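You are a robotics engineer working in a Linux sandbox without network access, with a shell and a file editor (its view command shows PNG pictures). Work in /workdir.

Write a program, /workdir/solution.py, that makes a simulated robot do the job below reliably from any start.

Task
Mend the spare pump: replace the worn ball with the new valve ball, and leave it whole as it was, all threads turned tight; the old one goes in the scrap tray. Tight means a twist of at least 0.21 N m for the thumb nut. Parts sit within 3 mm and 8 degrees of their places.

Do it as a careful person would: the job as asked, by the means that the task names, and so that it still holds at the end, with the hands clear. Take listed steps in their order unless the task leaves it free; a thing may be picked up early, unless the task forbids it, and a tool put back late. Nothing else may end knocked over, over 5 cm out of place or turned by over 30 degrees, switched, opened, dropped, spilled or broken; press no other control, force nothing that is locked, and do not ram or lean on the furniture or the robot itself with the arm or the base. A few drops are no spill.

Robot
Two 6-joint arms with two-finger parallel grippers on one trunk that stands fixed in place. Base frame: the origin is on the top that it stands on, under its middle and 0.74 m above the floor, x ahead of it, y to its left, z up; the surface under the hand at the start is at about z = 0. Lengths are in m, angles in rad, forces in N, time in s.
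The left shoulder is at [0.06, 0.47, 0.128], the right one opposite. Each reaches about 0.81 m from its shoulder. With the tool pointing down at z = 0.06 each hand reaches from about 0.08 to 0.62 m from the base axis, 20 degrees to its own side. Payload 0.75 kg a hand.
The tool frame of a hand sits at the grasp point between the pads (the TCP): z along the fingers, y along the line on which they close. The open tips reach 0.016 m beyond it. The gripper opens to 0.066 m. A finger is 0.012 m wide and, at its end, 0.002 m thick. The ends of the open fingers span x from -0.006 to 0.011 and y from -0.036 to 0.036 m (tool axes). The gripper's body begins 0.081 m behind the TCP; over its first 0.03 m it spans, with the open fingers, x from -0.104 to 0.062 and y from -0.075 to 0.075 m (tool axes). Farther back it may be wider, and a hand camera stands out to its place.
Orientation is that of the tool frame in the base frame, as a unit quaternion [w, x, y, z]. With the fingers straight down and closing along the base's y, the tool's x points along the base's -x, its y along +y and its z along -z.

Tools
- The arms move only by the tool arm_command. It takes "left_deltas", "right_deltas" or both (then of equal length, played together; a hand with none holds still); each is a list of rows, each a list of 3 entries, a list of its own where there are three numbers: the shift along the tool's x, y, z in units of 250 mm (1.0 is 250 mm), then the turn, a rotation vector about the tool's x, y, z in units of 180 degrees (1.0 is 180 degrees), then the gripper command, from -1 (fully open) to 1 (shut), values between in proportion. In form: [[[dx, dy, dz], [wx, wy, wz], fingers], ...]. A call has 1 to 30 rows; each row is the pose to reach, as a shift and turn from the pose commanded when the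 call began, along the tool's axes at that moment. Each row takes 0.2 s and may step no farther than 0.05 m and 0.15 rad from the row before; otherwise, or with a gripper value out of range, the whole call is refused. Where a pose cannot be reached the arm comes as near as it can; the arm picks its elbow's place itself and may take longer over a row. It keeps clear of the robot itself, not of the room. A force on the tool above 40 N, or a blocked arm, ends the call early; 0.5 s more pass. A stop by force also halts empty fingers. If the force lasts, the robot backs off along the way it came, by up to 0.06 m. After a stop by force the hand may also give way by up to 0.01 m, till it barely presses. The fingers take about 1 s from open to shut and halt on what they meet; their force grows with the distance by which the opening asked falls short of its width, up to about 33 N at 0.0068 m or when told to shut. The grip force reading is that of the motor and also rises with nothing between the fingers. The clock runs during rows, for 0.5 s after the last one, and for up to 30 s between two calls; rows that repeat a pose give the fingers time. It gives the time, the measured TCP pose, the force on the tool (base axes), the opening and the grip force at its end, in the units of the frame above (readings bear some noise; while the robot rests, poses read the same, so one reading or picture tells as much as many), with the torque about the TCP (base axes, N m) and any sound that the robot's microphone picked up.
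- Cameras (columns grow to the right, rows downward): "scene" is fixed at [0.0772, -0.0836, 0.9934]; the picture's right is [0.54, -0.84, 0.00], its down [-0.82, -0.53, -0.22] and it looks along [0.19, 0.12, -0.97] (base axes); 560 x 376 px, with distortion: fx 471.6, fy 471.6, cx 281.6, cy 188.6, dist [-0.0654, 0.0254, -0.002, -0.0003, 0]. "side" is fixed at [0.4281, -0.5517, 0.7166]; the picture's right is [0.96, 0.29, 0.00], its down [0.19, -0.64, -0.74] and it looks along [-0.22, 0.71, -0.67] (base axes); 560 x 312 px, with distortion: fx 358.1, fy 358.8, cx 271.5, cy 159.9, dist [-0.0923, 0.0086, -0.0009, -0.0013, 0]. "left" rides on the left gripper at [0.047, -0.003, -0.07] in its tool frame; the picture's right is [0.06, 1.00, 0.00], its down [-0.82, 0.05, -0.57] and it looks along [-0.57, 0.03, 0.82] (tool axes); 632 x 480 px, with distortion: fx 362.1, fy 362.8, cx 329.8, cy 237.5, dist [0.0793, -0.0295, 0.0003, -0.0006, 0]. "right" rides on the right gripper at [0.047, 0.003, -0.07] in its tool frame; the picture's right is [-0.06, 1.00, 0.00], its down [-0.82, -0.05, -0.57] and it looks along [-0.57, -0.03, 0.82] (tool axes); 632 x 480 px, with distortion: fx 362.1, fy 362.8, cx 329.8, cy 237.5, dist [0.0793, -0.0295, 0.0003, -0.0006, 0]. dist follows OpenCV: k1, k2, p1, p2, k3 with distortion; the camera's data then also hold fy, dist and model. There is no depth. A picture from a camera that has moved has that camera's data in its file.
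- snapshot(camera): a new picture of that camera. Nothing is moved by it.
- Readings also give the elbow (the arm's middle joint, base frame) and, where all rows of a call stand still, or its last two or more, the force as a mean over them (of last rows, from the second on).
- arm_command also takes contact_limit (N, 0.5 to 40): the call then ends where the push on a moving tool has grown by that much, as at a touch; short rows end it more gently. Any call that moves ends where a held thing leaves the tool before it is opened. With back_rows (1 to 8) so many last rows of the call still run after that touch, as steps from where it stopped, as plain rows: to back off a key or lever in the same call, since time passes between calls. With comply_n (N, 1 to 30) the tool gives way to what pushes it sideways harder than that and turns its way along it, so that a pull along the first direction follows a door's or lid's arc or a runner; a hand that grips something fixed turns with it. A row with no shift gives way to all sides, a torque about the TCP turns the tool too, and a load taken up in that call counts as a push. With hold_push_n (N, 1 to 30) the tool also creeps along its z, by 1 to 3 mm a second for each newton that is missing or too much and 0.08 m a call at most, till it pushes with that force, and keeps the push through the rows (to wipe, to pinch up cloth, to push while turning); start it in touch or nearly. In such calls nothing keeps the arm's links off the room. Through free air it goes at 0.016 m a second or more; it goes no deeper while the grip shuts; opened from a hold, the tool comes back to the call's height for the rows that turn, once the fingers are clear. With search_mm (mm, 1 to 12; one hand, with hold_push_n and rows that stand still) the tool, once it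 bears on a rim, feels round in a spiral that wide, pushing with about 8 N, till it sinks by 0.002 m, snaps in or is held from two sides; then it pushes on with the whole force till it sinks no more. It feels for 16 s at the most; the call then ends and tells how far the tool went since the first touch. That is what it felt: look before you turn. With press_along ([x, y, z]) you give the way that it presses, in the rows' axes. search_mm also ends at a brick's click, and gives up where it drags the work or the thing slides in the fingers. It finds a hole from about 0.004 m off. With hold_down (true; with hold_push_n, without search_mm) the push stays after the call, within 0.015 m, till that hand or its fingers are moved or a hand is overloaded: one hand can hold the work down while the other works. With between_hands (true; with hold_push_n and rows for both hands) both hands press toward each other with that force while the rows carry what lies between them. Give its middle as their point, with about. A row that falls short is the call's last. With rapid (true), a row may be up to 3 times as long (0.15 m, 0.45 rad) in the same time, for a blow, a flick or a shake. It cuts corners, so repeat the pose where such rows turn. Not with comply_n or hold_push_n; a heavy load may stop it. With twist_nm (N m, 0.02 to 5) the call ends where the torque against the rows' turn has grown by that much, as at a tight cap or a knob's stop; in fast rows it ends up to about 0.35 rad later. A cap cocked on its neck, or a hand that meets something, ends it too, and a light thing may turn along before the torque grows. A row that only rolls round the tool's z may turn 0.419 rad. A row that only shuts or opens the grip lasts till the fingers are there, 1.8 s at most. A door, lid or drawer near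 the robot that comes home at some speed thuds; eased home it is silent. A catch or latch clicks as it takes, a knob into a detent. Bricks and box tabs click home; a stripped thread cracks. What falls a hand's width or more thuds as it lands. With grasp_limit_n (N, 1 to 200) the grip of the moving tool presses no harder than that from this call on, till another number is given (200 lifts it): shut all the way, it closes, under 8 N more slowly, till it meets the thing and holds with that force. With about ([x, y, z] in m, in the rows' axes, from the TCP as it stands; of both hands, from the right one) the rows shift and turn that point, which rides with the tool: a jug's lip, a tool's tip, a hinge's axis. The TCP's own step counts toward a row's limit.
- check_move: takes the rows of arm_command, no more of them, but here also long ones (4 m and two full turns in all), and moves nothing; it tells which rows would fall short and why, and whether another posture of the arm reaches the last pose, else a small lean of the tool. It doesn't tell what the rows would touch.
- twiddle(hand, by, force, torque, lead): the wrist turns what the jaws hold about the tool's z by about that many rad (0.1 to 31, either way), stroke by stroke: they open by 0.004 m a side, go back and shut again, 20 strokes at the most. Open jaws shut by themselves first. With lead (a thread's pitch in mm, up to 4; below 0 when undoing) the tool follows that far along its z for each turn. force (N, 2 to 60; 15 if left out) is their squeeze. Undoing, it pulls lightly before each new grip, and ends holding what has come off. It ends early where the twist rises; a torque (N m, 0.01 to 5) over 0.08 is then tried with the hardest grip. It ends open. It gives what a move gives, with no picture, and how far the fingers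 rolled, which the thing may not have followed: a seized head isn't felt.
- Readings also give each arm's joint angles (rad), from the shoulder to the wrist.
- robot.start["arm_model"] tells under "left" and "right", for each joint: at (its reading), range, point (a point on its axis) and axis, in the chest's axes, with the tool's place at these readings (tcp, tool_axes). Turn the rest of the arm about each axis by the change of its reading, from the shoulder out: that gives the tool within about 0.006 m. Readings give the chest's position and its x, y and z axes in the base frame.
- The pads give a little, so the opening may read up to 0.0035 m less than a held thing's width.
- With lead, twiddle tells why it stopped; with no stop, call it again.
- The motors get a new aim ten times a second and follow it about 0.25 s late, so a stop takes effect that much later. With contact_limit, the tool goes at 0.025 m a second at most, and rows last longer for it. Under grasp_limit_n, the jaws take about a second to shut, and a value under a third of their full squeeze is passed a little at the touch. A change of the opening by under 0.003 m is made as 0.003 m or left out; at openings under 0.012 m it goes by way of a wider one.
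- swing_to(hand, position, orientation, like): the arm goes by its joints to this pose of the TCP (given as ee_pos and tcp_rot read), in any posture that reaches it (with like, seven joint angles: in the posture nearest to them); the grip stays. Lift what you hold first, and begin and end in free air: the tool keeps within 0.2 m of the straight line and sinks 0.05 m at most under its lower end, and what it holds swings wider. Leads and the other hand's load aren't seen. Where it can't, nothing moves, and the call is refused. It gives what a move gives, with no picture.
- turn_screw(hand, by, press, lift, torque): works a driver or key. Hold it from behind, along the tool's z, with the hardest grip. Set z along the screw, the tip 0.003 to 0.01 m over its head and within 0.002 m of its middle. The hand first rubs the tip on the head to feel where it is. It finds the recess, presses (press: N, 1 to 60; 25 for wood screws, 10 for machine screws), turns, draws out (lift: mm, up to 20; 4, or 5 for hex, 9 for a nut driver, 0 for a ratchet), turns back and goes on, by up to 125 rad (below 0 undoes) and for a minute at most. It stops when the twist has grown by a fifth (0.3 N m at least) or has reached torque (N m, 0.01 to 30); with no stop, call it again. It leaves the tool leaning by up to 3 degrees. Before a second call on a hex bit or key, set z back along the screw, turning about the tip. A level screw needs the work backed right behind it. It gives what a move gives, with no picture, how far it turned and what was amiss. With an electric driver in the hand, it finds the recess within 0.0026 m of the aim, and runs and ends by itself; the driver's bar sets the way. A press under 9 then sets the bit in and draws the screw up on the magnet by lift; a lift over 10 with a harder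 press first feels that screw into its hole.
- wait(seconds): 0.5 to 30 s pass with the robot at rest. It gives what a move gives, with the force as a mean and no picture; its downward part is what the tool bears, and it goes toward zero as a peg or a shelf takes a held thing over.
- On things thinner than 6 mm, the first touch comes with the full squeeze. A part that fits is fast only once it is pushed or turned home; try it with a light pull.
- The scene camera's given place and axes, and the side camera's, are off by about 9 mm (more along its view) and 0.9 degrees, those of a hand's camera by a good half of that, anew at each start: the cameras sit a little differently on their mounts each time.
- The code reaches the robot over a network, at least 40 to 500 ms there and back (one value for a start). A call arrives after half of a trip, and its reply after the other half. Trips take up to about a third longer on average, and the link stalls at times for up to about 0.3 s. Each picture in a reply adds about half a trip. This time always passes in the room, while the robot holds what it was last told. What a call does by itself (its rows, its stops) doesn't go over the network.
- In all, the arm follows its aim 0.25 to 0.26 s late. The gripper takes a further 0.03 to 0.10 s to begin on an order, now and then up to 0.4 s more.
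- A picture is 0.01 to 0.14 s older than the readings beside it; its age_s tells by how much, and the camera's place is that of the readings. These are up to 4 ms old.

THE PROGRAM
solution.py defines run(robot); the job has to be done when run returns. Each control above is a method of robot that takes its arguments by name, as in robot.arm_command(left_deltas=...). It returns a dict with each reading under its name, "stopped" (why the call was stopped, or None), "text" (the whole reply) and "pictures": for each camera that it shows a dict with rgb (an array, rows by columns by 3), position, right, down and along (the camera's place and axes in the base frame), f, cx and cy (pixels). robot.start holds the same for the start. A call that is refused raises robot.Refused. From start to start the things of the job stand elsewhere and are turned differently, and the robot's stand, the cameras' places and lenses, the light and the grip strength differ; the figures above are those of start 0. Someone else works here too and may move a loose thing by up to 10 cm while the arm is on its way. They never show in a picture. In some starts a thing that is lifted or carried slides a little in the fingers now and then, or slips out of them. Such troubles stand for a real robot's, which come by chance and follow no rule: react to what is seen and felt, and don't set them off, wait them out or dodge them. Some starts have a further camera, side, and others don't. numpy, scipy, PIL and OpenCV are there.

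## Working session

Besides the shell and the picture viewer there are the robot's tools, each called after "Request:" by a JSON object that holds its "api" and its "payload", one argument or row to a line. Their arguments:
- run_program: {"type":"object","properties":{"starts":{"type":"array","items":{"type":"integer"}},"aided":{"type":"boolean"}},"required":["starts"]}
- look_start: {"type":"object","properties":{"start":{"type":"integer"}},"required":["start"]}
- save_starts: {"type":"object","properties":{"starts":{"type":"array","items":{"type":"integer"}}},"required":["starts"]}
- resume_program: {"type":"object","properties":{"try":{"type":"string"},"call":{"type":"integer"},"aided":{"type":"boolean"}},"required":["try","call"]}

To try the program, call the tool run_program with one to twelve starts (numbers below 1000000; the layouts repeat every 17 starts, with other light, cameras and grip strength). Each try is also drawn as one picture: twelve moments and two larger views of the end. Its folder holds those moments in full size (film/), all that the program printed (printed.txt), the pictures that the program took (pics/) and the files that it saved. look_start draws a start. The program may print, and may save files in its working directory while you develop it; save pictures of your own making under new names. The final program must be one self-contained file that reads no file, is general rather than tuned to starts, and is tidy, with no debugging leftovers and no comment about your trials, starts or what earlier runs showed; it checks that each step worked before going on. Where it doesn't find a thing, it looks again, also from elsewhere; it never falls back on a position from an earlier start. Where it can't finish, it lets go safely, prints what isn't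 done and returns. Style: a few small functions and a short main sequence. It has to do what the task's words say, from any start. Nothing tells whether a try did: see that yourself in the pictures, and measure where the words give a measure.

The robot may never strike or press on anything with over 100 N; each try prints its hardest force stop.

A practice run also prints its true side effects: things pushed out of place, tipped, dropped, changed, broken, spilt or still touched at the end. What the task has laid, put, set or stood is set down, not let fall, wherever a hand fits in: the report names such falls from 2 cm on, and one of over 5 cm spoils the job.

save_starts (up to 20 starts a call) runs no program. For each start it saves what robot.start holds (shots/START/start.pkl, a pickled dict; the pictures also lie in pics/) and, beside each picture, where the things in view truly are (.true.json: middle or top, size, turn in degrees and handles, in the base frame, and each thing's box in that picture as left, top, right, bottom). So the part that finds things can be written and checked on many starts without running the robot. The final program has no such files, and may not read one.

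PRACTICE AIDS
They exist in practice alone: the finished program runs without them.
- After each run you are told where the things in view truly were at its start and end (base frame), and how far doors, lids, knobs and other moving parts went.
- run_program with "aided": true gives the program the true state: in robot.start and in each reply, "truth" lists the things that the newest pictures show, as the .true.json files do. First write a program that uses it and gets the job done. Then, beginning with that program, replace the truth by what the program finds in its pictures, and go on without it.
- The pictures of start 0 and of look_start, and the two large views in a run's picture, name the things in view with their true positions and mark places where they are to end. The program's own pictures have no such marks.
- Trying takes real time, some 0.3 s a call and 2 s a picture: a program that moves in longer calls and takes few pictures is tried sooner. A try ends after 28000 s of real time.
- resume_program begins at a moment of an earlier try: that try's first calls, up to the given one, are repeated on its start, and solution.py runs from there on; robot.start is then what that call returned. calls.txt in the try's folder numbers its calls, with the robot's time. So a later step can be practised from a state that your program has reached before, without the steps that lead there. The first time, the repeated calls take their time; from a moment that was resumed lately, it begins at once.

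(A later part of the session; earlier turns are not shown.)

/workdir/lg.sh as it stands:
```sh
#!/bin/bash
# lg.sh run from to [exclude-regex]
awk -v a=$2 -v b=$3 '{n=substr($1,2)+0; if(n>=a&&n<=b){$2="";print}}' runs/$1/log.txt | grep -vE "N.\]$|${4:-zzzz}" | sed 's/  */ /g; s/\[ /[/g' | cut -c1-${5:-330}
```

Request:
{"api": "run_program", "payload": {
  "starts": [214,217,238,121,106,109,239,17,206,237],
  "aided": true
}}

```text
start 214: the program ran to its end; ended at 791 s after 654 calls; force stops 0; side effects: none; picture: runs/041_start214/film.png
truly, at the start (base frame, m): valve ball middle [0.447, -0.164, 0.011], turned 161.0 degrees; manifold middle [0.285, -0.04, 0.122], turned -90.0 degrees; thumb nut middle [0.285, 0.07, 0.11], turned -90.0 degrees; thumb nut middle [0.285, -0.15, 0.11], turned -90.0 degrees; pump scrap top [0.392, 0.197, 0.004], turned -147.0 degrees; scrap tray middle [0.392, 0.197, 0.015], turned -147.0 degrees; ball rest middle [0.365, -0.29, 0.006], turned -90.0 degrees; leaflet middle [0.6, -0.042, 0.133], turned -87.0 degrees
truly, at the end (base frame, m): valve ball middle [0.447, -0.164, 0.011], turned 161.0 degrees; manifold middle [0.285, -0.04, 0.122], turned -90.0 degrees; thumb nut middle [0.228, 0.204, 0.012], turned -55.0 degrees; thumb nut middle [0.253, -0.282, 0.012], turned -169.0 degrees; pump scrap top [0.392, 0.197, 0.004], turned -147.0 degrees; ball rest middle [0.365, -0.29, 0.006], turned -90.0 degrees; scrap tray middle [0.392, 0.197, 0.015], turned -147.0 degrees; sealed spares carton middle [0.645, -0.405, 0.015], turned -94.0 degrees; sealed lacquer tin middle [0.655, 0.49, 0.039], turned -45.0 degrees
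wall 1265 cpu 101 14:34:29

start 217: the program ran to its end; ended at 1034 s after 794 calls; force stops 0; side effects: none; picture: runs/041_start217/film.png
truly, at the start (base frame, m): valve ball middle [0.09, -0.025, 0.011], turned 23.0 degrees; manifold middle [0.235, 0.06, 0.122], turned -90.0 degrees; thumb nut middle [0.235, 0.17, 0.11], turned -90.0 degrees; thumb nut middle [0.235, -0.05, 0.11], turned -90.0 degrees; pump scrap top [0.304, 0.279, 0.004], turned 7.0 degrees; scrap tray middle [0.304, 0.279, 0.015], turned 7.0 degrees; leaflet middle [0.503, 0.088, 0.133], turned -85.0 degrees; ball rest middle [0.315, -0.19, 0.006], turned -90.0 degrees; painted swatch middle [0.615, -0.46, 0.009], turned -120.0 degrees
truly, at the end (base frame, m): valve ball middle [0.09, -0.025, 0.011], turned 23.0 degrees; manifold middle [0.235, 0.06, 0.122], turned -90.0 degrees; thumb nut middle [0.479, 0.459, 0.012], turned 150.0 degrees; thumb nut middle [0.206, -0.186, 0.012], turned -160.0 degrees; pump scrap top [0.304, 0.279, 0.004], turned 7.0 degrees; scrap tray middle [0.304, 0.279, 0.015], turned 7.0 degrees; ball rest middle [0.315, -0.19, 0.006], turned -90.0 degrees; sealed spares carton middle [0.595, 0.425, 0.015], turned -84.0 degrees; sealed spares carton middle [0.595, -0.305, 0.015], turned -94.0 degrees; painted swatch middle [0.615, -0.46, 0.009], turned -120.0 degrees; sealed lacquer tin middle [0.605, 0.59, 0.039], turned -45.0 degrees; leaflet middle [0.503, 0.088, 0.133], turned -85.0 degrees
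wall 1580 cpu 148 14:39:43

start 238: the program ran to its end; ended at 1100 s after 792 calls; force stops 0; side effects: none; picture: runs/041_start238/film.png
truly, at the start (base frame, m): valve ball middle [0.373, 0.061, 0.011], turned 163.0 degrees; manifold middle [0.285, 0.01, 0.122], turned -90.0 degrees; thumb nut middle [0.285, 0.12, 0.11], turned -90.0 degrees; thumb nut middle [0.285, -0.1, 0.11], turned -90.0 degrees; pump scrap top [0.26, 0.187, 0.004], turned -161.0 degrees; scrap tray middle [0.26, 0.187, 0.015], turned -161.0 degrees; ball rest middle [0.365, -0.24, 0.006], turned -90.0 degrees; leaflet middle [0.586, 0.027, 0.133], turned -83.0 degrees
truly, at the end (base frame, m): valve ball middle [0.373, 0.061, 0.011], turned 163.0 degrees; manifold middle [0.285, 0.01, 0.122], turned -90.0 degrees; thumb nut middle [0.281, 0.331, 0.012], turned 135.0 degrees; thumb nut middle [0.252, -0.234, 0.012], turned -163.0 degrees; pump scrap top [0.26, 0.187, 0.004], turned -161.0 degrees; ball rest middle [0.365, -0.24, 0.006], turned -90.0 degrees; scrap tray middle [0.26, 0.187, 0.015], turned -161.0 degrees; sealed spares carton middle [0.645, -0.355, 0.015], turned -94.0 degrees; sealed spares carton middle [0.645, 0.375, 0.015], turned -84.0 degrees
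wall 1620 cpu 163 14:41:09

start 121: the program ran to its end; ended at 1527 s after 957 calls; force stops 1, the hardest at 51 N; side effects: none; picture: runs/041_start121/film.png
truly, at the start (base frame, m): valve ball middle [0.379, 0.056, 0.011], turned -167.0 degrees; manifold middle [0.285, -0.04, 0.122], turned -90.0 degrees; thumb nut middle [0.285, 0.07, 0.11], turned -90.0 degrees; thumb nut middle [0.285, -0.15, 0.11], turned -90.0 degrees; pump scrap top [0.321, 0.213, 0.004], turned 69.0 degrees; scrap tray middle [0.321, 0.213, 0.015], turned 69.0 degrees; ball rest middle [0.365, -0.29, 0.006], turned -90.0 degrees; leaflet middle [0.55, -0.064, 0.133], turned -97.0 degrees
truly, at the end (base frame, m): valve ball middle [0.379, 0.056, 0.011], turned -167.0 degrees; manifold middle [0.285, -0.04, 0.122], turned -90.0 degrees; thumb nut middle [0.085, 0.21, 0.012], turned -107.0 degrees; thumb nut middle [0.253, -0.286, 0.012], turned -165.0 degrees; pump scrap top [0.336, 0.225, 0.004], turned 71.0 degrees; ball rest middle [0.365, -0.29, 0.006], turned -90.0 degrees; scrap tray middle [0.336, 0.225, 0.015], turned 71.0 degrees; sealed spares carton middle [0.645, -0.405, 0.015], turned -94.0 degrees; sealed lacquer tin middle [0.655, 0.49, 0.039], turned -45.0 degrees
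wall 2063 cpu 224 14:48:10

start 106: the program ran to its end; ended at 953 s after 699 calls; force stops 0; side effects: none; picture: runs/041_start106/film.png
truly, at the start (base frame, m): valve ball middle [0.393, 0.041, 0.011], turned 95.0 degrees; manifold middle [0.235, 0.01, 0.122], turned -90.0 degrees; thumb nut middle [0.235, 0.12, 0.11], turned -90.0 degrees; thumb nut middle [0.235, -0.1, 0.11], turned -90.0 degrees; pump scrap top [0.293, 0.223, 0.004], turned -62.0 degrees; scrap tray middle [0.293, 0.223, 0.015], turned -62.0 degrees; ball rest middle [0.315, -0.24, 0.006], turned -90.0 degrees; leaflet middle [0.536, 0.063, 0.133], turned -90.0 degrees
truly, at the end (base frame, m): valve ball middle [0.393, 0.041, 0.011], turned 95.0 degrees; manifold middle [0.235, 0.01, 0.122], turned -90.0 degrees; thumb nut middle [0.385, 0.342, 0.012], turned -118.0 degrees; thumb nut middle [0.204, -0.233, 0.012], turned -162.0 degrees; pump scrap top [0.293, 0.223, 0.004], turned -62.0 degrees; ball rest middle [0.315, -0.24, 0.006], turned -90.0 degrees; scrap tray middle [0.293, 0.223, 0.015], turned -62.0 degrees; sealed spares carton middle [0.595, 0.375, 0.015], turned -84.0 degrees; sealed spares carton middle [0.595, -0.355, 0.015], turned -94.0 degrees; sealed lacquer tin middle [0.605, 0.54, 0.039], turned -45.0 degrees; painted swatch middle [0.615, -0.51, 0.009], turned -120.0 degrees
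wall 1380 cpu 113 14:37:12

start 109: the program ran to its end; ended at 1027 s after 725 calls; force stops 0; side effects: none; picture: runs/041_start109/film.png
truly, at the start (base frame, m): valve ball middle [0.472, -0.304, 0.011], turned -47.0 degrees; manifold middle [0.285, -0.04, 0.122], turned -90.0 degrees; thumb nut middle [0.285, 0.07, 0.11], turned -90.0 degrees; thumb nut middle [0.285, -0.15, 0.11], turned -90.0 degrees; pump scrap top [0.282, 0.188, 0.004], turned -118.0 degrees; scrap tray middle [0.282, 0.188, 0.015], turned -118.0 degrees; ball rest middle [0.365, -0.29, 0.006], turned -90.0 degrees; leaflet middle [0.575, -0.008, 0.133], turned -96.0 degrees
truly, at the end (base frame, m): valve ball middle [0.472, -0.304, 0.011], turned -47.0 degrees; manifold middle [0.285, -0.04, 0.122], turned -90.0 degrees; thumb nut middle [0.141, 0.117, 0.012], turned -106.0 degrees; thumb nut middle [0.255, -0.285, 0.012], turned -170.0 degrees; pump scrap top [0.282, 0.188, 0.004], turned -118.0 degrees; ball rest middle [0.365, -0.29, 0.006], turned -90.0 degrees; scrap tray middle [0.282, 0.188, 0.015], turned -118.0 degrees; sealed spares carton middle [0.645, -0.405, 0.015], turned -94.0 degrees; sealed lacquer tin middle [0.655, 0.49, 0.039], turned -45.0 degrees
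wall 1437 cpu 107 14:37:42

start 239: the program ran to its end; ended at 1052 s after 753 calls; force stops 0; side effects: none; picture: runs/041_start239/film.png
truly, at the start (base frame, m): valve ball middle [0.384, -0.111, 0.011], turned 86.0 degrees; manifold middle [0.285, -0.04, 0.122], turned -90.0 degrees; thumb nut middle [0.285, 0.07, 0.11], turned -90.0 degrees; thumb nut middle [0.285, -0.15, 0.11], turned -90.0 degrees; pump scrap top [0.373, 0.185, 0.004], turned -109.0 degrees; scrap tray middle [0.373, 0.185, 0.015], turned -109.0 degrees; ball rest middle [0.365, -0.29, 0.006], turned -90.0 degrees; leaflet middle [0.595, -0.003, 0.133], turned -83.0 degrees
truly, at the end (base frame, m): valve ball middle [0.384, -0.111, 0.011], turned 86.0 degrees; manifold middle [0.285, -0.04, 0.122], turned -90.0 degrees; thumb nut middle [0.145, 0.163, 0.012], turned 76.0 degrees; thumb nut middle [0.326, -0.457, 0.012], turned -154.0 degrees; pump scrap top [0.373, 0.185, 0.004], turned -109.0 degrees; ball rest middle [0.365, -0.29, 0.006], turned -90.0 degrees; scrap tray middle [0.373, 0.185, 0.015], turned -109.0 degrees; sealed spares carton middle [0.645, -0.405, 0.015], turned -94.0 degrees; sealed lacquer tin middle [0.655, 0.49, 0.039], turned -45.0 degrees
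wall 1544 cpu 136 14:39:32

start 17: the program ran to its end; ended at 942 s after 689 calls; force stops 0; side effects: none; picture: runs/041_start17/film.png
truly, at the start (base frame, m): valve ball middle [0.373, 0.061, 0.011], turned 163.0 degrees; manifold middle [0.285, 0.01, 0.122], turned -90.0 degrees; thumb nut middle [0.285, 0.12, 0.11], turned -90.0 degrees; thumb nut middle [0.285, -0.1, 0.11], turned -90.0 degrees; pump scrap top [0.26, 0.187, 0.004], turned -161.0 degrees; scrap tray middle [0.26, 0.187, 0.015], turned -161.0 degrees; ball rest middle [0.365, -0.24, 0.006], turned -90.0 degrees; leaflet middle [0.586, 0.027, 0.133], turned -83.0 degrees
truly, at the end (base frame, m): valve ball middle [0.373, 0.061, 0.011], turned 163.0 degrees; manifold middle [0.285, 0.01, 0.122], turned -90.0 degrees; thumb nut middle [0.286, 0.335, 0.012], turned -76.0 degrees; thumb nut middle [0.253, -0.249, 0.012], turned -164.0 degrees; pump scrap top [0.26, 0.187, 0.004], turned -161.0 degrees; ball rest middle [0.365, -0.24, 0.006], turned -90.0 degrees; scrap tray middle [0.26, 0.187, 0.015], turned -161.0 degrees; sealed spares carton middle [0.645, 0.375, 0.015], turned -84.0 degrees; sealed spares carton middle [0.645, -0.355, 0.015], turned -94.0 degrees
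wall 1345 cpu 96 14:36:13

start 206: the program ran to its end; ended at 936 s after 692 calls; force stops 0; side effects: none; picture: runs/041_start206/film.png
truly, at the start (base frame, m): valve ball middle [0.379, 0.056, 0.011], turned -167.0 degrees; manifold middle [0.285, -0.04, 0.122], turned -90.0 degrees; thumb nut middle [0.285, 0.07, 0.11], turned -90.0 degrees; thumb nut middle [0.285, -0.15, 0.11], turned -90.0 degrees; pump scrap top [0.321, 0.213, 0.004], turned 69.0 degrees; scrap tray middle [0.321, 0.213, 0.015], turned 69.0 degrees; leaflet middle [0.551, -0.064, 0.133], turned -97.0 degrees; ball rest middle [0.365, -0.29, 0.006], turned -90.0 degrees
truly, at the end (base frame, m): valve ball middle [0.379, 0.056, 0.011], turned -167.0 degrees; manifold middle [0.285, -0.04, 0.122], turned -90.0 degrees; thumb nut middle [0.17, 0.215, 0.012], turned 166.0 degrees; thumb nut middle [0.251, -0.286, 0.012], turned -164.0 degrees; pump scrap top [0.321, 0.213, 0.004], turned 69.0 degrees; ball rest middle [0.365, -0.29, 0.006], turned -90.0 degrees; scrap tray middle [0.321, 0.213, 0.015], turned 69.0 degrees; sealed spares carton middle [0.645, -0.405, 0.015], turned -94.0 degrees; sealed lacquer tin middle [0.655, 0.49, 0.039], turned -45.0 degrees
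wall 1406 cpu 118 14:36:49

start 237: the program ran to its end; ended at 1370 s after 869 calls; force stops 0; side effects: none; picture: runs/041_start237/film.png
truly, at the start (base frame, m): valve ball middle [0.267, -0.15, 0.011], turned -164.0 degrees; manifold middle [0.185, -0.04, 0.122], turned -90.0 degrees; thumb nut middle [0.185, 0.07, 0.11], turned -90.0 degrees; thumb nut middle [0.185, -0.15, 0.11], turned -90.0 degrees; pump scrap top [0.214, 0.192, 0.004], turned -21.0 degrees; leaflet middle [0.487, -0.096, 0.133], turned -94.0 degrees; ball rest middle [0.265, -0.29, 0.006], turned -90.0 degrees; scrap tray middle [0.214, 0.192, 0.015], turned -21.0 degrees; sealed spares carton middle [0.545, -0.405, 0.015], turned -94.0 degrees
truly, at the end (base frame, m): valve ball middle [0.267, -0.15, 0.011], turned -164.0 degrees; manifold middle [0.185, -0.04, 0.122], turned -90.0 degrees; thumb nut middle [-0.046, 0.008, 0.012], turned -165.0 degrees; thumb nut middle [0.323, -0.056, 0.012], turned 135.0 degrees; pump scrap top [0.217, 0.193, 0.004], turned -21.0 degrees; ball rest middle [0.265, -0.29, 0.006], turned -90.0 degrees; scrap tray middle [0.217, 0.193, 0.015], turned -21.0 degrees; sealed spares carton middle [0.545, -0.405, 0.015], turned -94.0 degrees; sealed lacquer tin middle [0.555, 0.49, 0.039], turned -45.0 degrees; sealed spares carton middle [0.545, 0.325, 0.015], turned -84.0 degrees; painted swatch middle [0.565, -0.56, 0.009], turned -120.0 degrees; leaflet middle [0.488, -0.096, 0.133], turned -94.0 degrees
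the left nut is nowhere to be seen
Mishap: the right nut slipped out of the fingers.
Mishap: the right arm was stopped: stopped in row 1 (right hand): the held thing left the tool; the commanded pose is now the measured one.
wall 1910 cpu 170 14:45:14
```

```bash
cd /workdir; cat > t65.py <<'E'
import glob,re,sys,numpy as np,collections
T=collections.defaultdict(list)
for f in sorted(glob.glob(f'runs/{sys.argv[1]}_*/log.txt')):
    L=[l for l in open(f).read().split('\n') if len(l.split())>3]; ev=None; W='.017'; row=[]
    for l in L:
        w=l.split()
        if w[2]=='WAIST': W=w[3]
        if w[2]=='grip': ev=[]
        if ev is None: continue
        if w[2]=='hold': ev.append(float(l.split(']')[0].split()[-1])*1000)
        if w[2]=='open' or 'slipped' in l:
            deep=ev[0]<23 if ev else W=='0.01'
            r='X' if 'slipped' in l else round(ev[-1]-ev[0]); T[deep].append(r)
            row.append(('D' if deep else 's')+('' if r!='X' and r<3 else str(r))); ev=None
    print(f[14:17],*row)
for k in T: print('deep' if k else 'shallow',len(T[k]),'lost',T[k].count('X'),'slides',sorted(x for x in T[k] if x!='X' and x>=3))
E
python3 t65.py 041; grep -h MISHAP runs/041*/log.txt | cut -d' ' -f4- | cut -c1-100 | sort | uniq -c
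```

```text
106 s D s D s D s D s D s D s D s D s D s D s s
109 s D s D s D s D s D s D s D s D s D s D s s
121 s D s D s D s D s D s D s D sX D D s D s D s s
17/ s D s D s D s D s D s D s D s D s D s D s s
206 s D s D s D s D s D s D s D s D s D s D s s
214 s D s D s D s D s D s D s D s D s D s D s s
217 s D s D s DX D s D s D s D s D s DX D s D sX sX D D s s
237 s D s D s D s D s DX sX D s D sX DX D D s D s D s D s
238 s D s D s D s DX D D4 D s DX D D s D s D s D sX sX D D s s
239 s D s D s D s D s D s D s D s D s DX D D s D s s
shallow 121 lost 7 slides []
deep 114 lost 7 slides [4]
      1 the hand does not get to the left nut
      2 the left nut is not where it was put
     11 the left nut slipped out of the fingers
      1 the right arm was stopped: stopped in row 1 (right hand): the held thing left the tool; the commande
      3 the right nut slipped out of the fingers
      1 there is no room for a hand round the left nut
```

```bash
cd /workdir && grep -nE "force|MISHAP|found left nut \[" runs/041_start121/log.txt | cut -d: -f2- | cut -c1-220 | head -12; n=$(grep -E "force" runs/041_start121/log.txt | head -1 | cut -d' ' -f1 | tr -d '#'); ./lg.sh 041_start121 $((n-14)) $((n+6)) " fit |flip" 130
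```

```text
#444 631.5 MISHAP the left nut slipped out of the fingers
#449 641.2 found left nut [  2.8 262.6   8. ] tilt [48.6 20.8] yaw 24.2 true [ 16. 272.  21.] 138
#454 656.4 found left nut [ 23.2 266.6  18.1] tilt [-53.   19.2] yaw 159.9 true [ 16. 272.  21.] 138
#461 679.9 found left nut [ -8.8 270.1   7.5] tilt [50.9 -4.1] yaw -3.7 true [ 16. 272.  21.] 138
#475 715.0 found left nut [ -0.6 264.6   8.7] tilt [52.7 -4.1] yaw -3.7 true [ 16. 272.  21.] 138
#501 781.1 found left nut [ 26.8 248.   16.1] tilt [-51.5  17.7] yaw 159.9 true [ 16. 272.  21.] 138
#513 825.8 found left nut [  7.  -89.3   8.9] tilt [-28.1 -45.8] yaw -121.3 true [   0. -110.  110.] 0
#539 894.8 found left nut [  7.2 -91.6 108. ] tilt [ 3.8 -3.8] yaw 0.1 true [   0. -110.  110.] 0
#553 933.2 MISHAP there is no room for a hand round the left nut
#563 952.0 found left nut [ 22.8 255.7  12.2] tilt [-30.1  48.7] yaw 121.7 true [ 16. 272.  21.] 138
#574 977.9 found left nut [ -0.3 266.1   9.5] tilt [52.9 -4. ] yaw -3.7 true [ 16. 272.  21.] 138
#620 1048.9 MISHAP the hand does not get to the left nut
#743 hold -0.4,0.4,0.1 -0.4,0.6,0.2 [-0.5153 0.0031 -0.857 0.0058 0. 0.0183]
#743 free manifold [('right', array([0.135, -0.165]), 0, np.float64(0.023))]
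#743 free left nut [('left', array([0.305, 0.38 ]), 0, np.float64(0.023))]
#743 plan left nut left 2.7 [16. -26. 53.]
#743 carry left nut [0.02 0.137 0.054]
#746 hold -0.0,-0.0,0.0 -0.0,-0.1,0.0 [-0.5143 0.003 -0.8576 0.0058 -0. 0.0184]
#746 settle 0.8,1.2,-25.0 0.1,-0.2,-0.3 l z55.7 lag -1,-1,2 f 0,-1,1 tq 0.04 w 26.0
#747 settle 0.8,0.0,-5.4 0.2,-0.2,-0.0 l z36.1 lag -1,-1,2 f -0,-0,2 tq 0.06 w 26.0
#748 settle -0.4,-0.8,-0.1 -0.0,0.1,-0.2 l z30.8 lag -1,-0,1 f -0,0,1 tq 0.08 w 26.0
#749 lower -0.8,-0.1,-34.6 -0.0,0.1,-0.1 l z28.3 lag -0,-0,2 f 0,-0,1 tq 0.03 w 26.0
#750 lower -0.7,0.6,-31.5 0.1,0.1,-0.0 l z25.2 lag 0,-1,2 f 1,-0,1 tq 0.07 w 26.0
#751 lower -0.2,0.3,-28.2 0.0,0.1,0.1 l z21.9 lag 0,-1,1 f 0,-1,2 tq 0.05 w 26.0
#752 lower 0.5,-0.0,-25.2 0.0,0.1,0.1 l z18.9 lag -0,-1,1 f 1,1,1 tq 0.02 w 26.0
#753 lower 0.5,0.6,-21.4 0.0,0.1,0.1 l z15.1 lag -1,-2,1 f 0,-0,2 tq 0.05 w 26.0
#754 lower -0.6,0.4,-20.6 0.1,0.3,0.2 l z14.3 lag -0,-2,3 f -3,-1,8 tq 0.06 w 26.0
#755 lower -1.2,0.4,-20.5 -0.0,0.4,0.6 l z14.2 lag 1,-2,6 f -8,-1,17 tq 0.08 w 26.0
#757 arm_command ['stops so far: 1, the hardest at 51 N', 'stopped in row 1 (left hand): the force on the tool passed its limit at
#757 open l z14.6 lag 0,0,0 f 0,-2,5 tq 0.06 w 33.6
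#759 recognised left nut 0.8360455232867554
#759 spot left nut [20.8 419.1 -6.2] tilt [0.5 1.1] yaw 29.6 true [26. 414. 12.] 0
#762 WAIST 0.017
#762 free manifold [('right', array([0.135, -0.165]), 0, np.float64(0.023))]
#762 free left nut [('left', array([0.08, 0.21]), 0, np.float64(0.029))]
#762 plan left nut left 3.1 [-0. -0. 5.]
```

```bash
cd /workdir && ./lg.sh 040_start118 319 350 " fit |flip|settle|lower|hold|recognised" 250 | uniq -f1 | head -24
```

```text
#319 arm_command ['heard: thud']
#319 DROP cage [0.099 -0.173 0.204]
#320 MISHAP the cage slipped out of the fingers
#325 found cage [-177.6 -149.6 13.2] tilt [3.6 57.2] yaw 86.4 true [-177. -135. 17.] 90
#325 plan cage right 47.0 [-12. 1. -14.]
#327 spot cage [-173. -150.7 18.9] tilt [-0.7 57.3] yaw 90.7 true [-177. -135. 17.] 90
#329 spot cage [-173.4 -150.5 18.7] tilt [-1. 57.3] yaw 91.0 true [-177. -135. 17.] 90
#334 spot cage [-173.6 -150.7 18.2] tilt [-1.3 57.3] yaw 91.3 true [-177. -135. 17.] 90
#335 grip r z26.0 lag -0,-0,-1 f -0,2,6 tq -0.04 w 31.3
#336 free cage [('right', array([0.45, -0.48]), 0, np.float64(-0.001))]
#336 plan cage right 3.8 [35. -9. 75.]
#336 carry cage [0.026 0.23 0.068]
#337 arm_command ["right hand out of reach, approached as far as the arm can: row 2 (row 2: the arm would meet the robot's body; short by 0.005 m and 0.0 rad)"]
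#337 MISHAP the right arm was stopped: out of reach
#337 carry cage [0.063 0.23 0.27 ]
#338 arm_command ["right hand out of reach, approached as far as the arm can: row 1 (row 1: the arm would meet the robot's body; short by 0.022 m and 0.0 rad)"]
#338 MISHAP the right arm was stopped: out of reach
#338 carry cage [0.065 0.23 0.27 ]
#339 arm_command ["right hand out of reach, approached as far as the arm can: row 1 (row 1: the arm would meet the robot's body; short by 0.02 m and 0.0 rad)"]
#339 MISHAP the right arm was stopped: out of reach
#339 carry cage [0.066 0.23 0.27 ]
#340 arm_command ["right hand out of reach, approached as far as the arm can: row 1 (row 1: the arm would meet the robot's body; short by 0.02 m and 0.0 rad)"]
#340 MISHAP the right arm was stopped: out of reach
#340 carry cage [0.066 0.23 0.27 ]
```

```bash
cd /workdir && ls && wc -l src/* dev/m1.py && cat src/40_arm.py
```

```text
__pycache__
an1.py
an2.py
an3.py
ba.py
cache
cache_cage.pkl
cache_side.pkl
cands.pkl
cs.py
dev
dv.py
ed.py
final.sh
final_036.py
fing.pkl
fing.py
fing2.py
fing3.py
lag.pkl
lg.sh
mk.sh
mkstate.py
mock.py
mock2.py
mont.py
p1.py
pics
rp.py
runs
shots
sm.sh
solution.py
src
src_015
src_017
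src_025
src_026
src_029
src_030
src_031
src_036
src_039
src_v1
start0
t1.py
t10.py
t11.py
t12.py
t13.py
t14.py
t15.py
t16.py
t17.py
t18.py
t19.py
t2.py
t20.py
t21.py
t22.py
t23.py
t24.py
t25.py
t26.py
t27.py
t28.py
t29.py
t3.py
t30.py
t31.py
t32.py
t33.py
t33b.py
t34.py
t35.py
t36.py
t37.py
t38.py
t39.py
t4.py
t40.py
t41.py
t42.py
t43.py
t44.py
t45.py
t46.py
t47.py
t48.py
t49.py
t5.py
t50.out
t50.py
t51.py
t52.py
t53.py
t6.py
t60.py
t61.py
t62.py
t63.py
t64.py
t65.py
t7.py
t8.py
t9.py
tab.py
tmp_looks17.pkl
tmp_res.pkl
tmp_slips.pkl
view
   77 src/10_geom.py
   72 src/20_shape.py
   30 src/25_parts.py
  272 src/30_vision.py
  271 src/40_arm.py
   72 src/50_scene.py
  210 src/60_bench.py
  286 src/70_find.py
  268 src/80_steps.py
   79 dev/m1.py
 1637 total


# ---------------------------------------------------------------- the arms

WIDE = 0.066  # the gripper's full opening
WRIST, LINKS = 0.2, 0.606  # from the TCP to the wrist; upper arm and forearm together
STRETCH, JUT = 0.596, 0.022  # limits: from shoulder to wrist; the elbow out to the side
BEND, ROLL = 2.14, 2.9  # limits of the wrist's angles
CRUISE, SAG = 0.225, 0.015  # the height at which a hand travels; how far it stays below its aim after rising


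def hand_points(opening):
    """Points on the fingers, the camera, the gripper's body and the wrist, in the tool frame."""
    finger = np.linspace([(8, 2, 16), (-3, 2, 16), (8, 0, 16), (-3, 0, 16)],
                         [(21, 34, -55), (-27, 34, -55), (21, 5, -55), (-27, 5, -55)], 8)
    finger = finger.reshape(-1, 3) + (0, opening / MM / 2, 0)
    boxes = (np.mgrid[25:72:3j, -22:22:3j, -58:-57], np.mgrid[-104:62:8j, -75:75:7j, -111:-81:2j],
             np.mgrid[-55:55:3j, -55:55:3j, -240:-140:4j])
    return np.vstack([finger, finger * (1, -1, 1), *(box.reshape(3, -1).T for box in boxes)]) * MM


def lean_of(tool):
    """The turn that takes the fingers from straight down to their direction."""
    return unit(np.cross(-UP, tool[:3, 2])) * angle(-UP, tool[:3, 2])


class Arm:
    """One arm. aim is the commanded pose of its tool, read what the motors tell, tool where it truly is.

    load is the part in its fingers and hold that part's pose in the tool frame. peep is the lean of the grip
    with which its camera still sees past the edge of a held manifold.
    """

    def __init__(self, robot, side):
        self.robot, self.side, self.sign = robot, side, 1 if side == "left" else -1
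        self.shoulder = np.add(robot.start["arm_model"][side]["point"][1], robot.start["chest position"])
        self.mount = (pose((0.047, -0.0029 * self.sign, -0.07), (0, 0, -0.06 * self.sign))
                      @ pose(turn=(0, -np.radians(35), 0)) @ pose(turn=(0, 0, np.pi / 2)))
        self.home = downward(self.shoulder * (1, 0.9, 0) + (0.22, 0, 0.27))
        self.error, self.peep = np.zeros((2, 3)), 0.0
        self.opening, self.cast, self.load, self.hold = WIDE, None, None, np.eye(4)
        self.note(robot.start)
        self.aim, self.unsure, self.stops = self.read, True, 0

    def note(self, reply):
        turn = Rotation.from_quat(np.roll(reply[self.side + "_tcp_rot"], -1)).as_rotvec()
        self.read = pose(reply[self.side + "_ee_pos"], turn)
        self.force = np.array(reply[self.side + "_force"])
        self.torque = np.array(reply[self.side + "_ft_torque"])
        self.width = reply[self.side + "_gripper_width"]
        self.joints = reply[self.side + "_joint angles"]
        self.stopped = "out of reach" if "out of reach" in reply["text"] else reply["stopped"]

    def bearing(self, place):
        return np.arctan2(place[1] - self.shoulder[1], place[0] - self.shoulder[0])

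    def plane(self, frame):
        """The axes that turn with the arm; the error of the readings is kept in these."""
        return pose(turn=UP * self.bearing(frame[:3, 3]))[:3, :3]

    def error_at(self, frame):
        return (self.error @ self.plane(frame).T).ravel()

    @property
    def tool(self):
        return nudged(self.read, self.error_at(self.read))

    @tool.setter
    def tool(self, frame):
        self.error = gap(self.read, frame).reshape(2, 3) @ self.plane(frame)

    def posture(self, frame):
        """A tool pose as place, lean (2) and the wrist's roll from the middle of its range."""
        lean = lean_of(frame)
        roll = heading(pose(turn=-lean) @ frame) - self.bearing(frame[:3, 3])
        return np.r_[frame[:3, 3], lean[:2], (roll + np.pi) % (2 * np.pi) - np.pi]

    def frame(self, posture):
        return nudged(downward(posture[:3], posture[5] + self.bearing(posture)), np.r_[0, 0, 0, posture[3:5], 0])

    def wrist(self, frame):
        return frame[:3, 3] - WRIST * frame[:3, 2] - self.shoulder

    def limits(self, frame):
        """The arm's stretch, how far its elbow juts out sideways, and the sizes of the wrist's three angles."""
        wrist = self.wrist(frame)
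        slope, fold = np.arcsin(unit(wrist)[2]), np.arccos(min(1, size(wrist) / LINKS))
        forearm = pose(turn=UP * np.arctan2(wrist[1], wrist[0])) @ pose(turn=(0, np.pi / 2 + fold - slope, 0))
        jut = self.sign * unit(wrist[:2])[1] * min(0, np.cos(slope + fold)) * LINKS / 2
        return size(wrist), jut, *np.abs(Rotation.from_matrix((inv(forearm) @ frame)[:3, :3]).as_euler("ZYZ"))

    def strain(self, frame):
        """A cost for the wrist's roll and the arm's stretch, steep near the limits."""
        stretch, jut, *_ = self.limits(frame)
        return 0.3 * abs(self.posture(frame)[5]) + 8 * stretch + 300 * max(0, stretch - 0.58, jut - JUT)

    def reaches(self, goal):
        """Whether the arm gets to a tool pose clear of the mast and well within its limits."""
        frame = nudged(goal, -self.error_at(goal))
        stretch, jut, twist, bend, roll = self.limits(frame)
        mast = size(np.linspace(self.shoulder, self.shoulder + self.wrist(frame), 20)[:, :2]).min()
        return (0.22 < stretch < STRETCH and jut < JUT and size(self.wrist(frame)[:2]) > 0.16 and mast > 0.075
                and twist < 1.25 and 0.3 < bend < BEND and max(roll, abs(self.posture(frame)[5])) < 2.7)

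    def within_reach(self, frame):
        """The pose, shifted outward till the elbow stays in, and leaned as far as it takes to reach it."""
        axis = unit(np.cross(frame[:3, 2], frame[:3, 3] - self.shoulder))
        for _ in range(400):
            stretch, jut, _, bend, _ = self.limits(frame)
            if jut > JUT:
                frame = nudged(frame, self.plane(frame)[:, 0] * MM)
            elif stretch > STRETCH or bend > BEND:
                frame = nudged(frame, np.r_[0, 0, 0, 0.008 * axis])
            else:
                return frame
        raise Mishap(f"the {self.side} arm does not reach {frame[:3, 3].round(2)}")

    def path(self, start, goals):
        """Poses from start through the goals, each no more than a row from the last."""
        frames = []
        for a, b in itertools.pairwise(map(self.posture, [start, *goals])):
            turn = size((b - a)[3:5]) + abs(b[5] + self.bearing(b) - a[5] - self.bearing(a))
            count = int(max(size((b - a)[:3]) / 0.04, turn / 0.13) + 0.999)
            frames += [self.within_reach(self.frame(p)) for p in np.linspace(a, b, count + 1)[1:]]
        return frames

    def rows(self, changes):
        """Shifts and turns in the tool's axes, as the robot takes them."""
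        fingers = 1 - 2 * self.opening / WIDE
        return {self.side + "_deltas": [[list(row[:3] / 0.25), list(row[3:] / np.pi), fingers] for row in changes]}

    def clears_base(self, goal):
        """Whether the hand gets to a tool pose, and a little farther, without meeting the arm's own base."""
        change = gap(np.eye(4), inv(self.aim) @ backed(nudged(goal, -self.error_at(goal)), -4 * MM))
        return (size(goal[:2, 3] - self.shoulder[:2]) > 0.23
                or "no clear posture" not in self.robot.check_move(**self.rows([change]))["text"])

    def send(self, changes, **options):
        self.note(self.robot.arm_command(**self.rows(changes), **options))
        self.aim = self.aim @ pose(changes[-1][:3], changes[-1][3:])
        lag = gap(self.read, self.aim)
        if self.stopped or "hold_push_n" in options or size(lag[:3]) > 0.05 or size(lag[3:]) > 0.15:
            self.aim, self.unsure = self.read, True
        self.mind_load()

    def mind_load(self):
        """Keep track of the load; one that is gone has fallen about where the hand is."""
        if self.load:
            self.load.frame = self.tool @ self.hold
        if self.load and not self.holding():
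            self.load.lost = True
            raise Mishap(f"the {self.unload().name} slipped out of the fingers")

    def play(self, frames, **options):
        """Command these poses one after the other."""
        rows = [self.aim]
        for frame in frames:
            start, change = rows[-1], gap(rows[-1], frame)
            count = int(max(size(change[:3]) / 0.048, size(change[3:]) / 0.145)) + 1
            rows += [nudged(start, change * (k + 1) / count) for k in range(count)]
        for first in range(1, len(rows), 20):
            self.send([gap(np.eye(4), inv(self.aim) @ row) for row in rows[first:first + 20]], **options)
            if self.stopped:
                self.stops += self.stopped != "out of reach"
                raise (Mishap if self.stops < 4 else Trouble)(f"the {self.side} arm was stopped: {self.stopped}")

    def move(self, *goals):
        """Take the true tool through the goals; it comes to rest a few millimetres off."""
        self.play(self.path(self.aim, [nudged(goal, -self.error_at(goal)) for goal in goals]))

    def route(self, goal, height):
        """The corners of a way up, across and down, or straight to a goal close by; off the table it backs out."""
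        away, start = gap(self.tool, goal), backed(self.tool, max(0, 0.085 - self.tool[2, 3]))
        if size(away[:2]) < 0.02 and size(away[3:]) < 0.3:
            return self.tool, self.tool, goal
        return start, *(raised(frame, max(0, height - frame[2, 3])) for frame in (start, goal))

    def steady(self):
        """After a stop, a swing on the spot at home makes the commanded pose known again."""
        if self.unsure:
            turn = np.roll(Rotation.from_matrix(self.home[:3, :3]).as_quat(), 1)
            self.note(self.robot.swing_to(hand=self.side, position=list(self.home[:3, 3]), orientation=list(turn),
                                          like=list(self.joints)))
            self.aim, self.unsure = self.home, False

    def miss(self, goal):
        """How far the load, or the empty tool, is from where it would be with the tool at the goal."""
        return gap(self.tool @ self.hold, goal @ self.hold)

    def nudge(self, change):
        self.play([self.within_reach(nudged(self.aim @ self.hold, change) @ inv(self.hold))])

    def settle(self, goal, across, upright, tries):
        """Work off what the joints' friction has left between the tool and the goal; give way to what is in the way."""
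        for _ in range(tries):
            miss = self.miss(goal)
            st(self, 'settle ' + g6(miss))  #D
            if self.force[2] > 9:
                miss[2] = 4 * MM
                goal = raised(goal, self.tool[2, 3] + MM - goal[2, 3])
            elif size(miss[:2]) < across and abs(miss[2]) < upright or size(self.force) > 18:
                break
            self.nudge(miss * (0.8, 0.8, 0.8 * (abs(miss[2]) > upright / 2), 0.3, 0.3, 0.8))

    def lower(self, goal):
        """Sink to the goal in small steps; True where something bears the load before that."""
        free = self.force[2]
        for _ in range(40):
            miss, height = self.miss(goal), self.read[2, 3]
            if miss[2] > -1.5 * MM:
                break
            self.nudge(np.r_[miss[:2] * 0.7, -3 * MM, miss[3:] * 0.5])
            st(self, 'lower ' + g6(self.miss(goal)))  #D
            if height - self.read[2, 3] > 2 * MM:
                free = min(self.force[2], free + 1)
            if self.force[2] - max(free, 0) > 6:
                return True
        return False

    def lift(self, height):
        """Draw the load straight up in small steps; False where it is held fast."""
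        start, aim = self.tool, self.aim
        for _ in range(40):
            miss = self.miss(start)
            st(self, 'lift ' + g6(miss))  #D
            if -miss[2] > height:
                return True
            if self.force[2] < -12.5 - self.load.weight:
                break
            self.nudge(np.r_[miss[:2] * 0.7, 4 * MM if -miss[2] < 3 * MM else 7 * MM])
        self.play([aim])
        return False

    def grip(self, opening, **options):
        self.opening = opening
        self.send([np.zeros(6)], **options)

    def holding(self):
        return self.width > self.opening + 2 * MM

    def holds_straight(self):
        return not self.load.lost and angle(self.hold[:3, 2], -UP) < 0.28

    def unload(self):
        part, self.load, self.hold = self.load, None, np.eye(4)
        return part

    def roll_to(self, roll, shift=(0, 0, 0), **options):
        """Turn about the tool's own axis, shifting a little on the way."""
        turn = roll - self.posture(self.aim)[5]
        change = np.r_[shift @ self.aim[:3, :3], 0, 0, -turn]
        self.send(np.linspace(np.zeros(6), change, int(abs(turn) / 0.415) + 2)[1:], **options)

    def look(self):
        picture = Picture(self.robot.snapshot(camera=self.side)["pictures"][self.side], self.cast)
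        picture.frame = self.tool @ self.mount
        picture.blind = finger_mask(picture, self.mount, self.width)
        return picture

    def calibrate(self):
        """Learn how the camera sits on the hand, from the open fingers; against another background if need be."""
        for yaw in (0, -0.7, 0.7, -1.4):
            self.move(nudged(self.home, np.r_[0, 0, 0, UP * yaw * self.sign]))
            picture = Picture(self.robot.snapshot(camera=self.side)["pictures"][self.side])
            mount, share = camera_mount(picture, self.mount, self.width)
            say('mount', share)  #D
            if share > 0.65:
                edge_row = picture.pixels(apply(inv(mount), (0.027, 0, 0.066)))[1]
                self.mount, self.cast, self.peep = mount, picture.cast, max(0, 32 - edge_row) / 220
                return
        raise Trouble(f"the {self.side} hand's camera does not make out the fingers")
```

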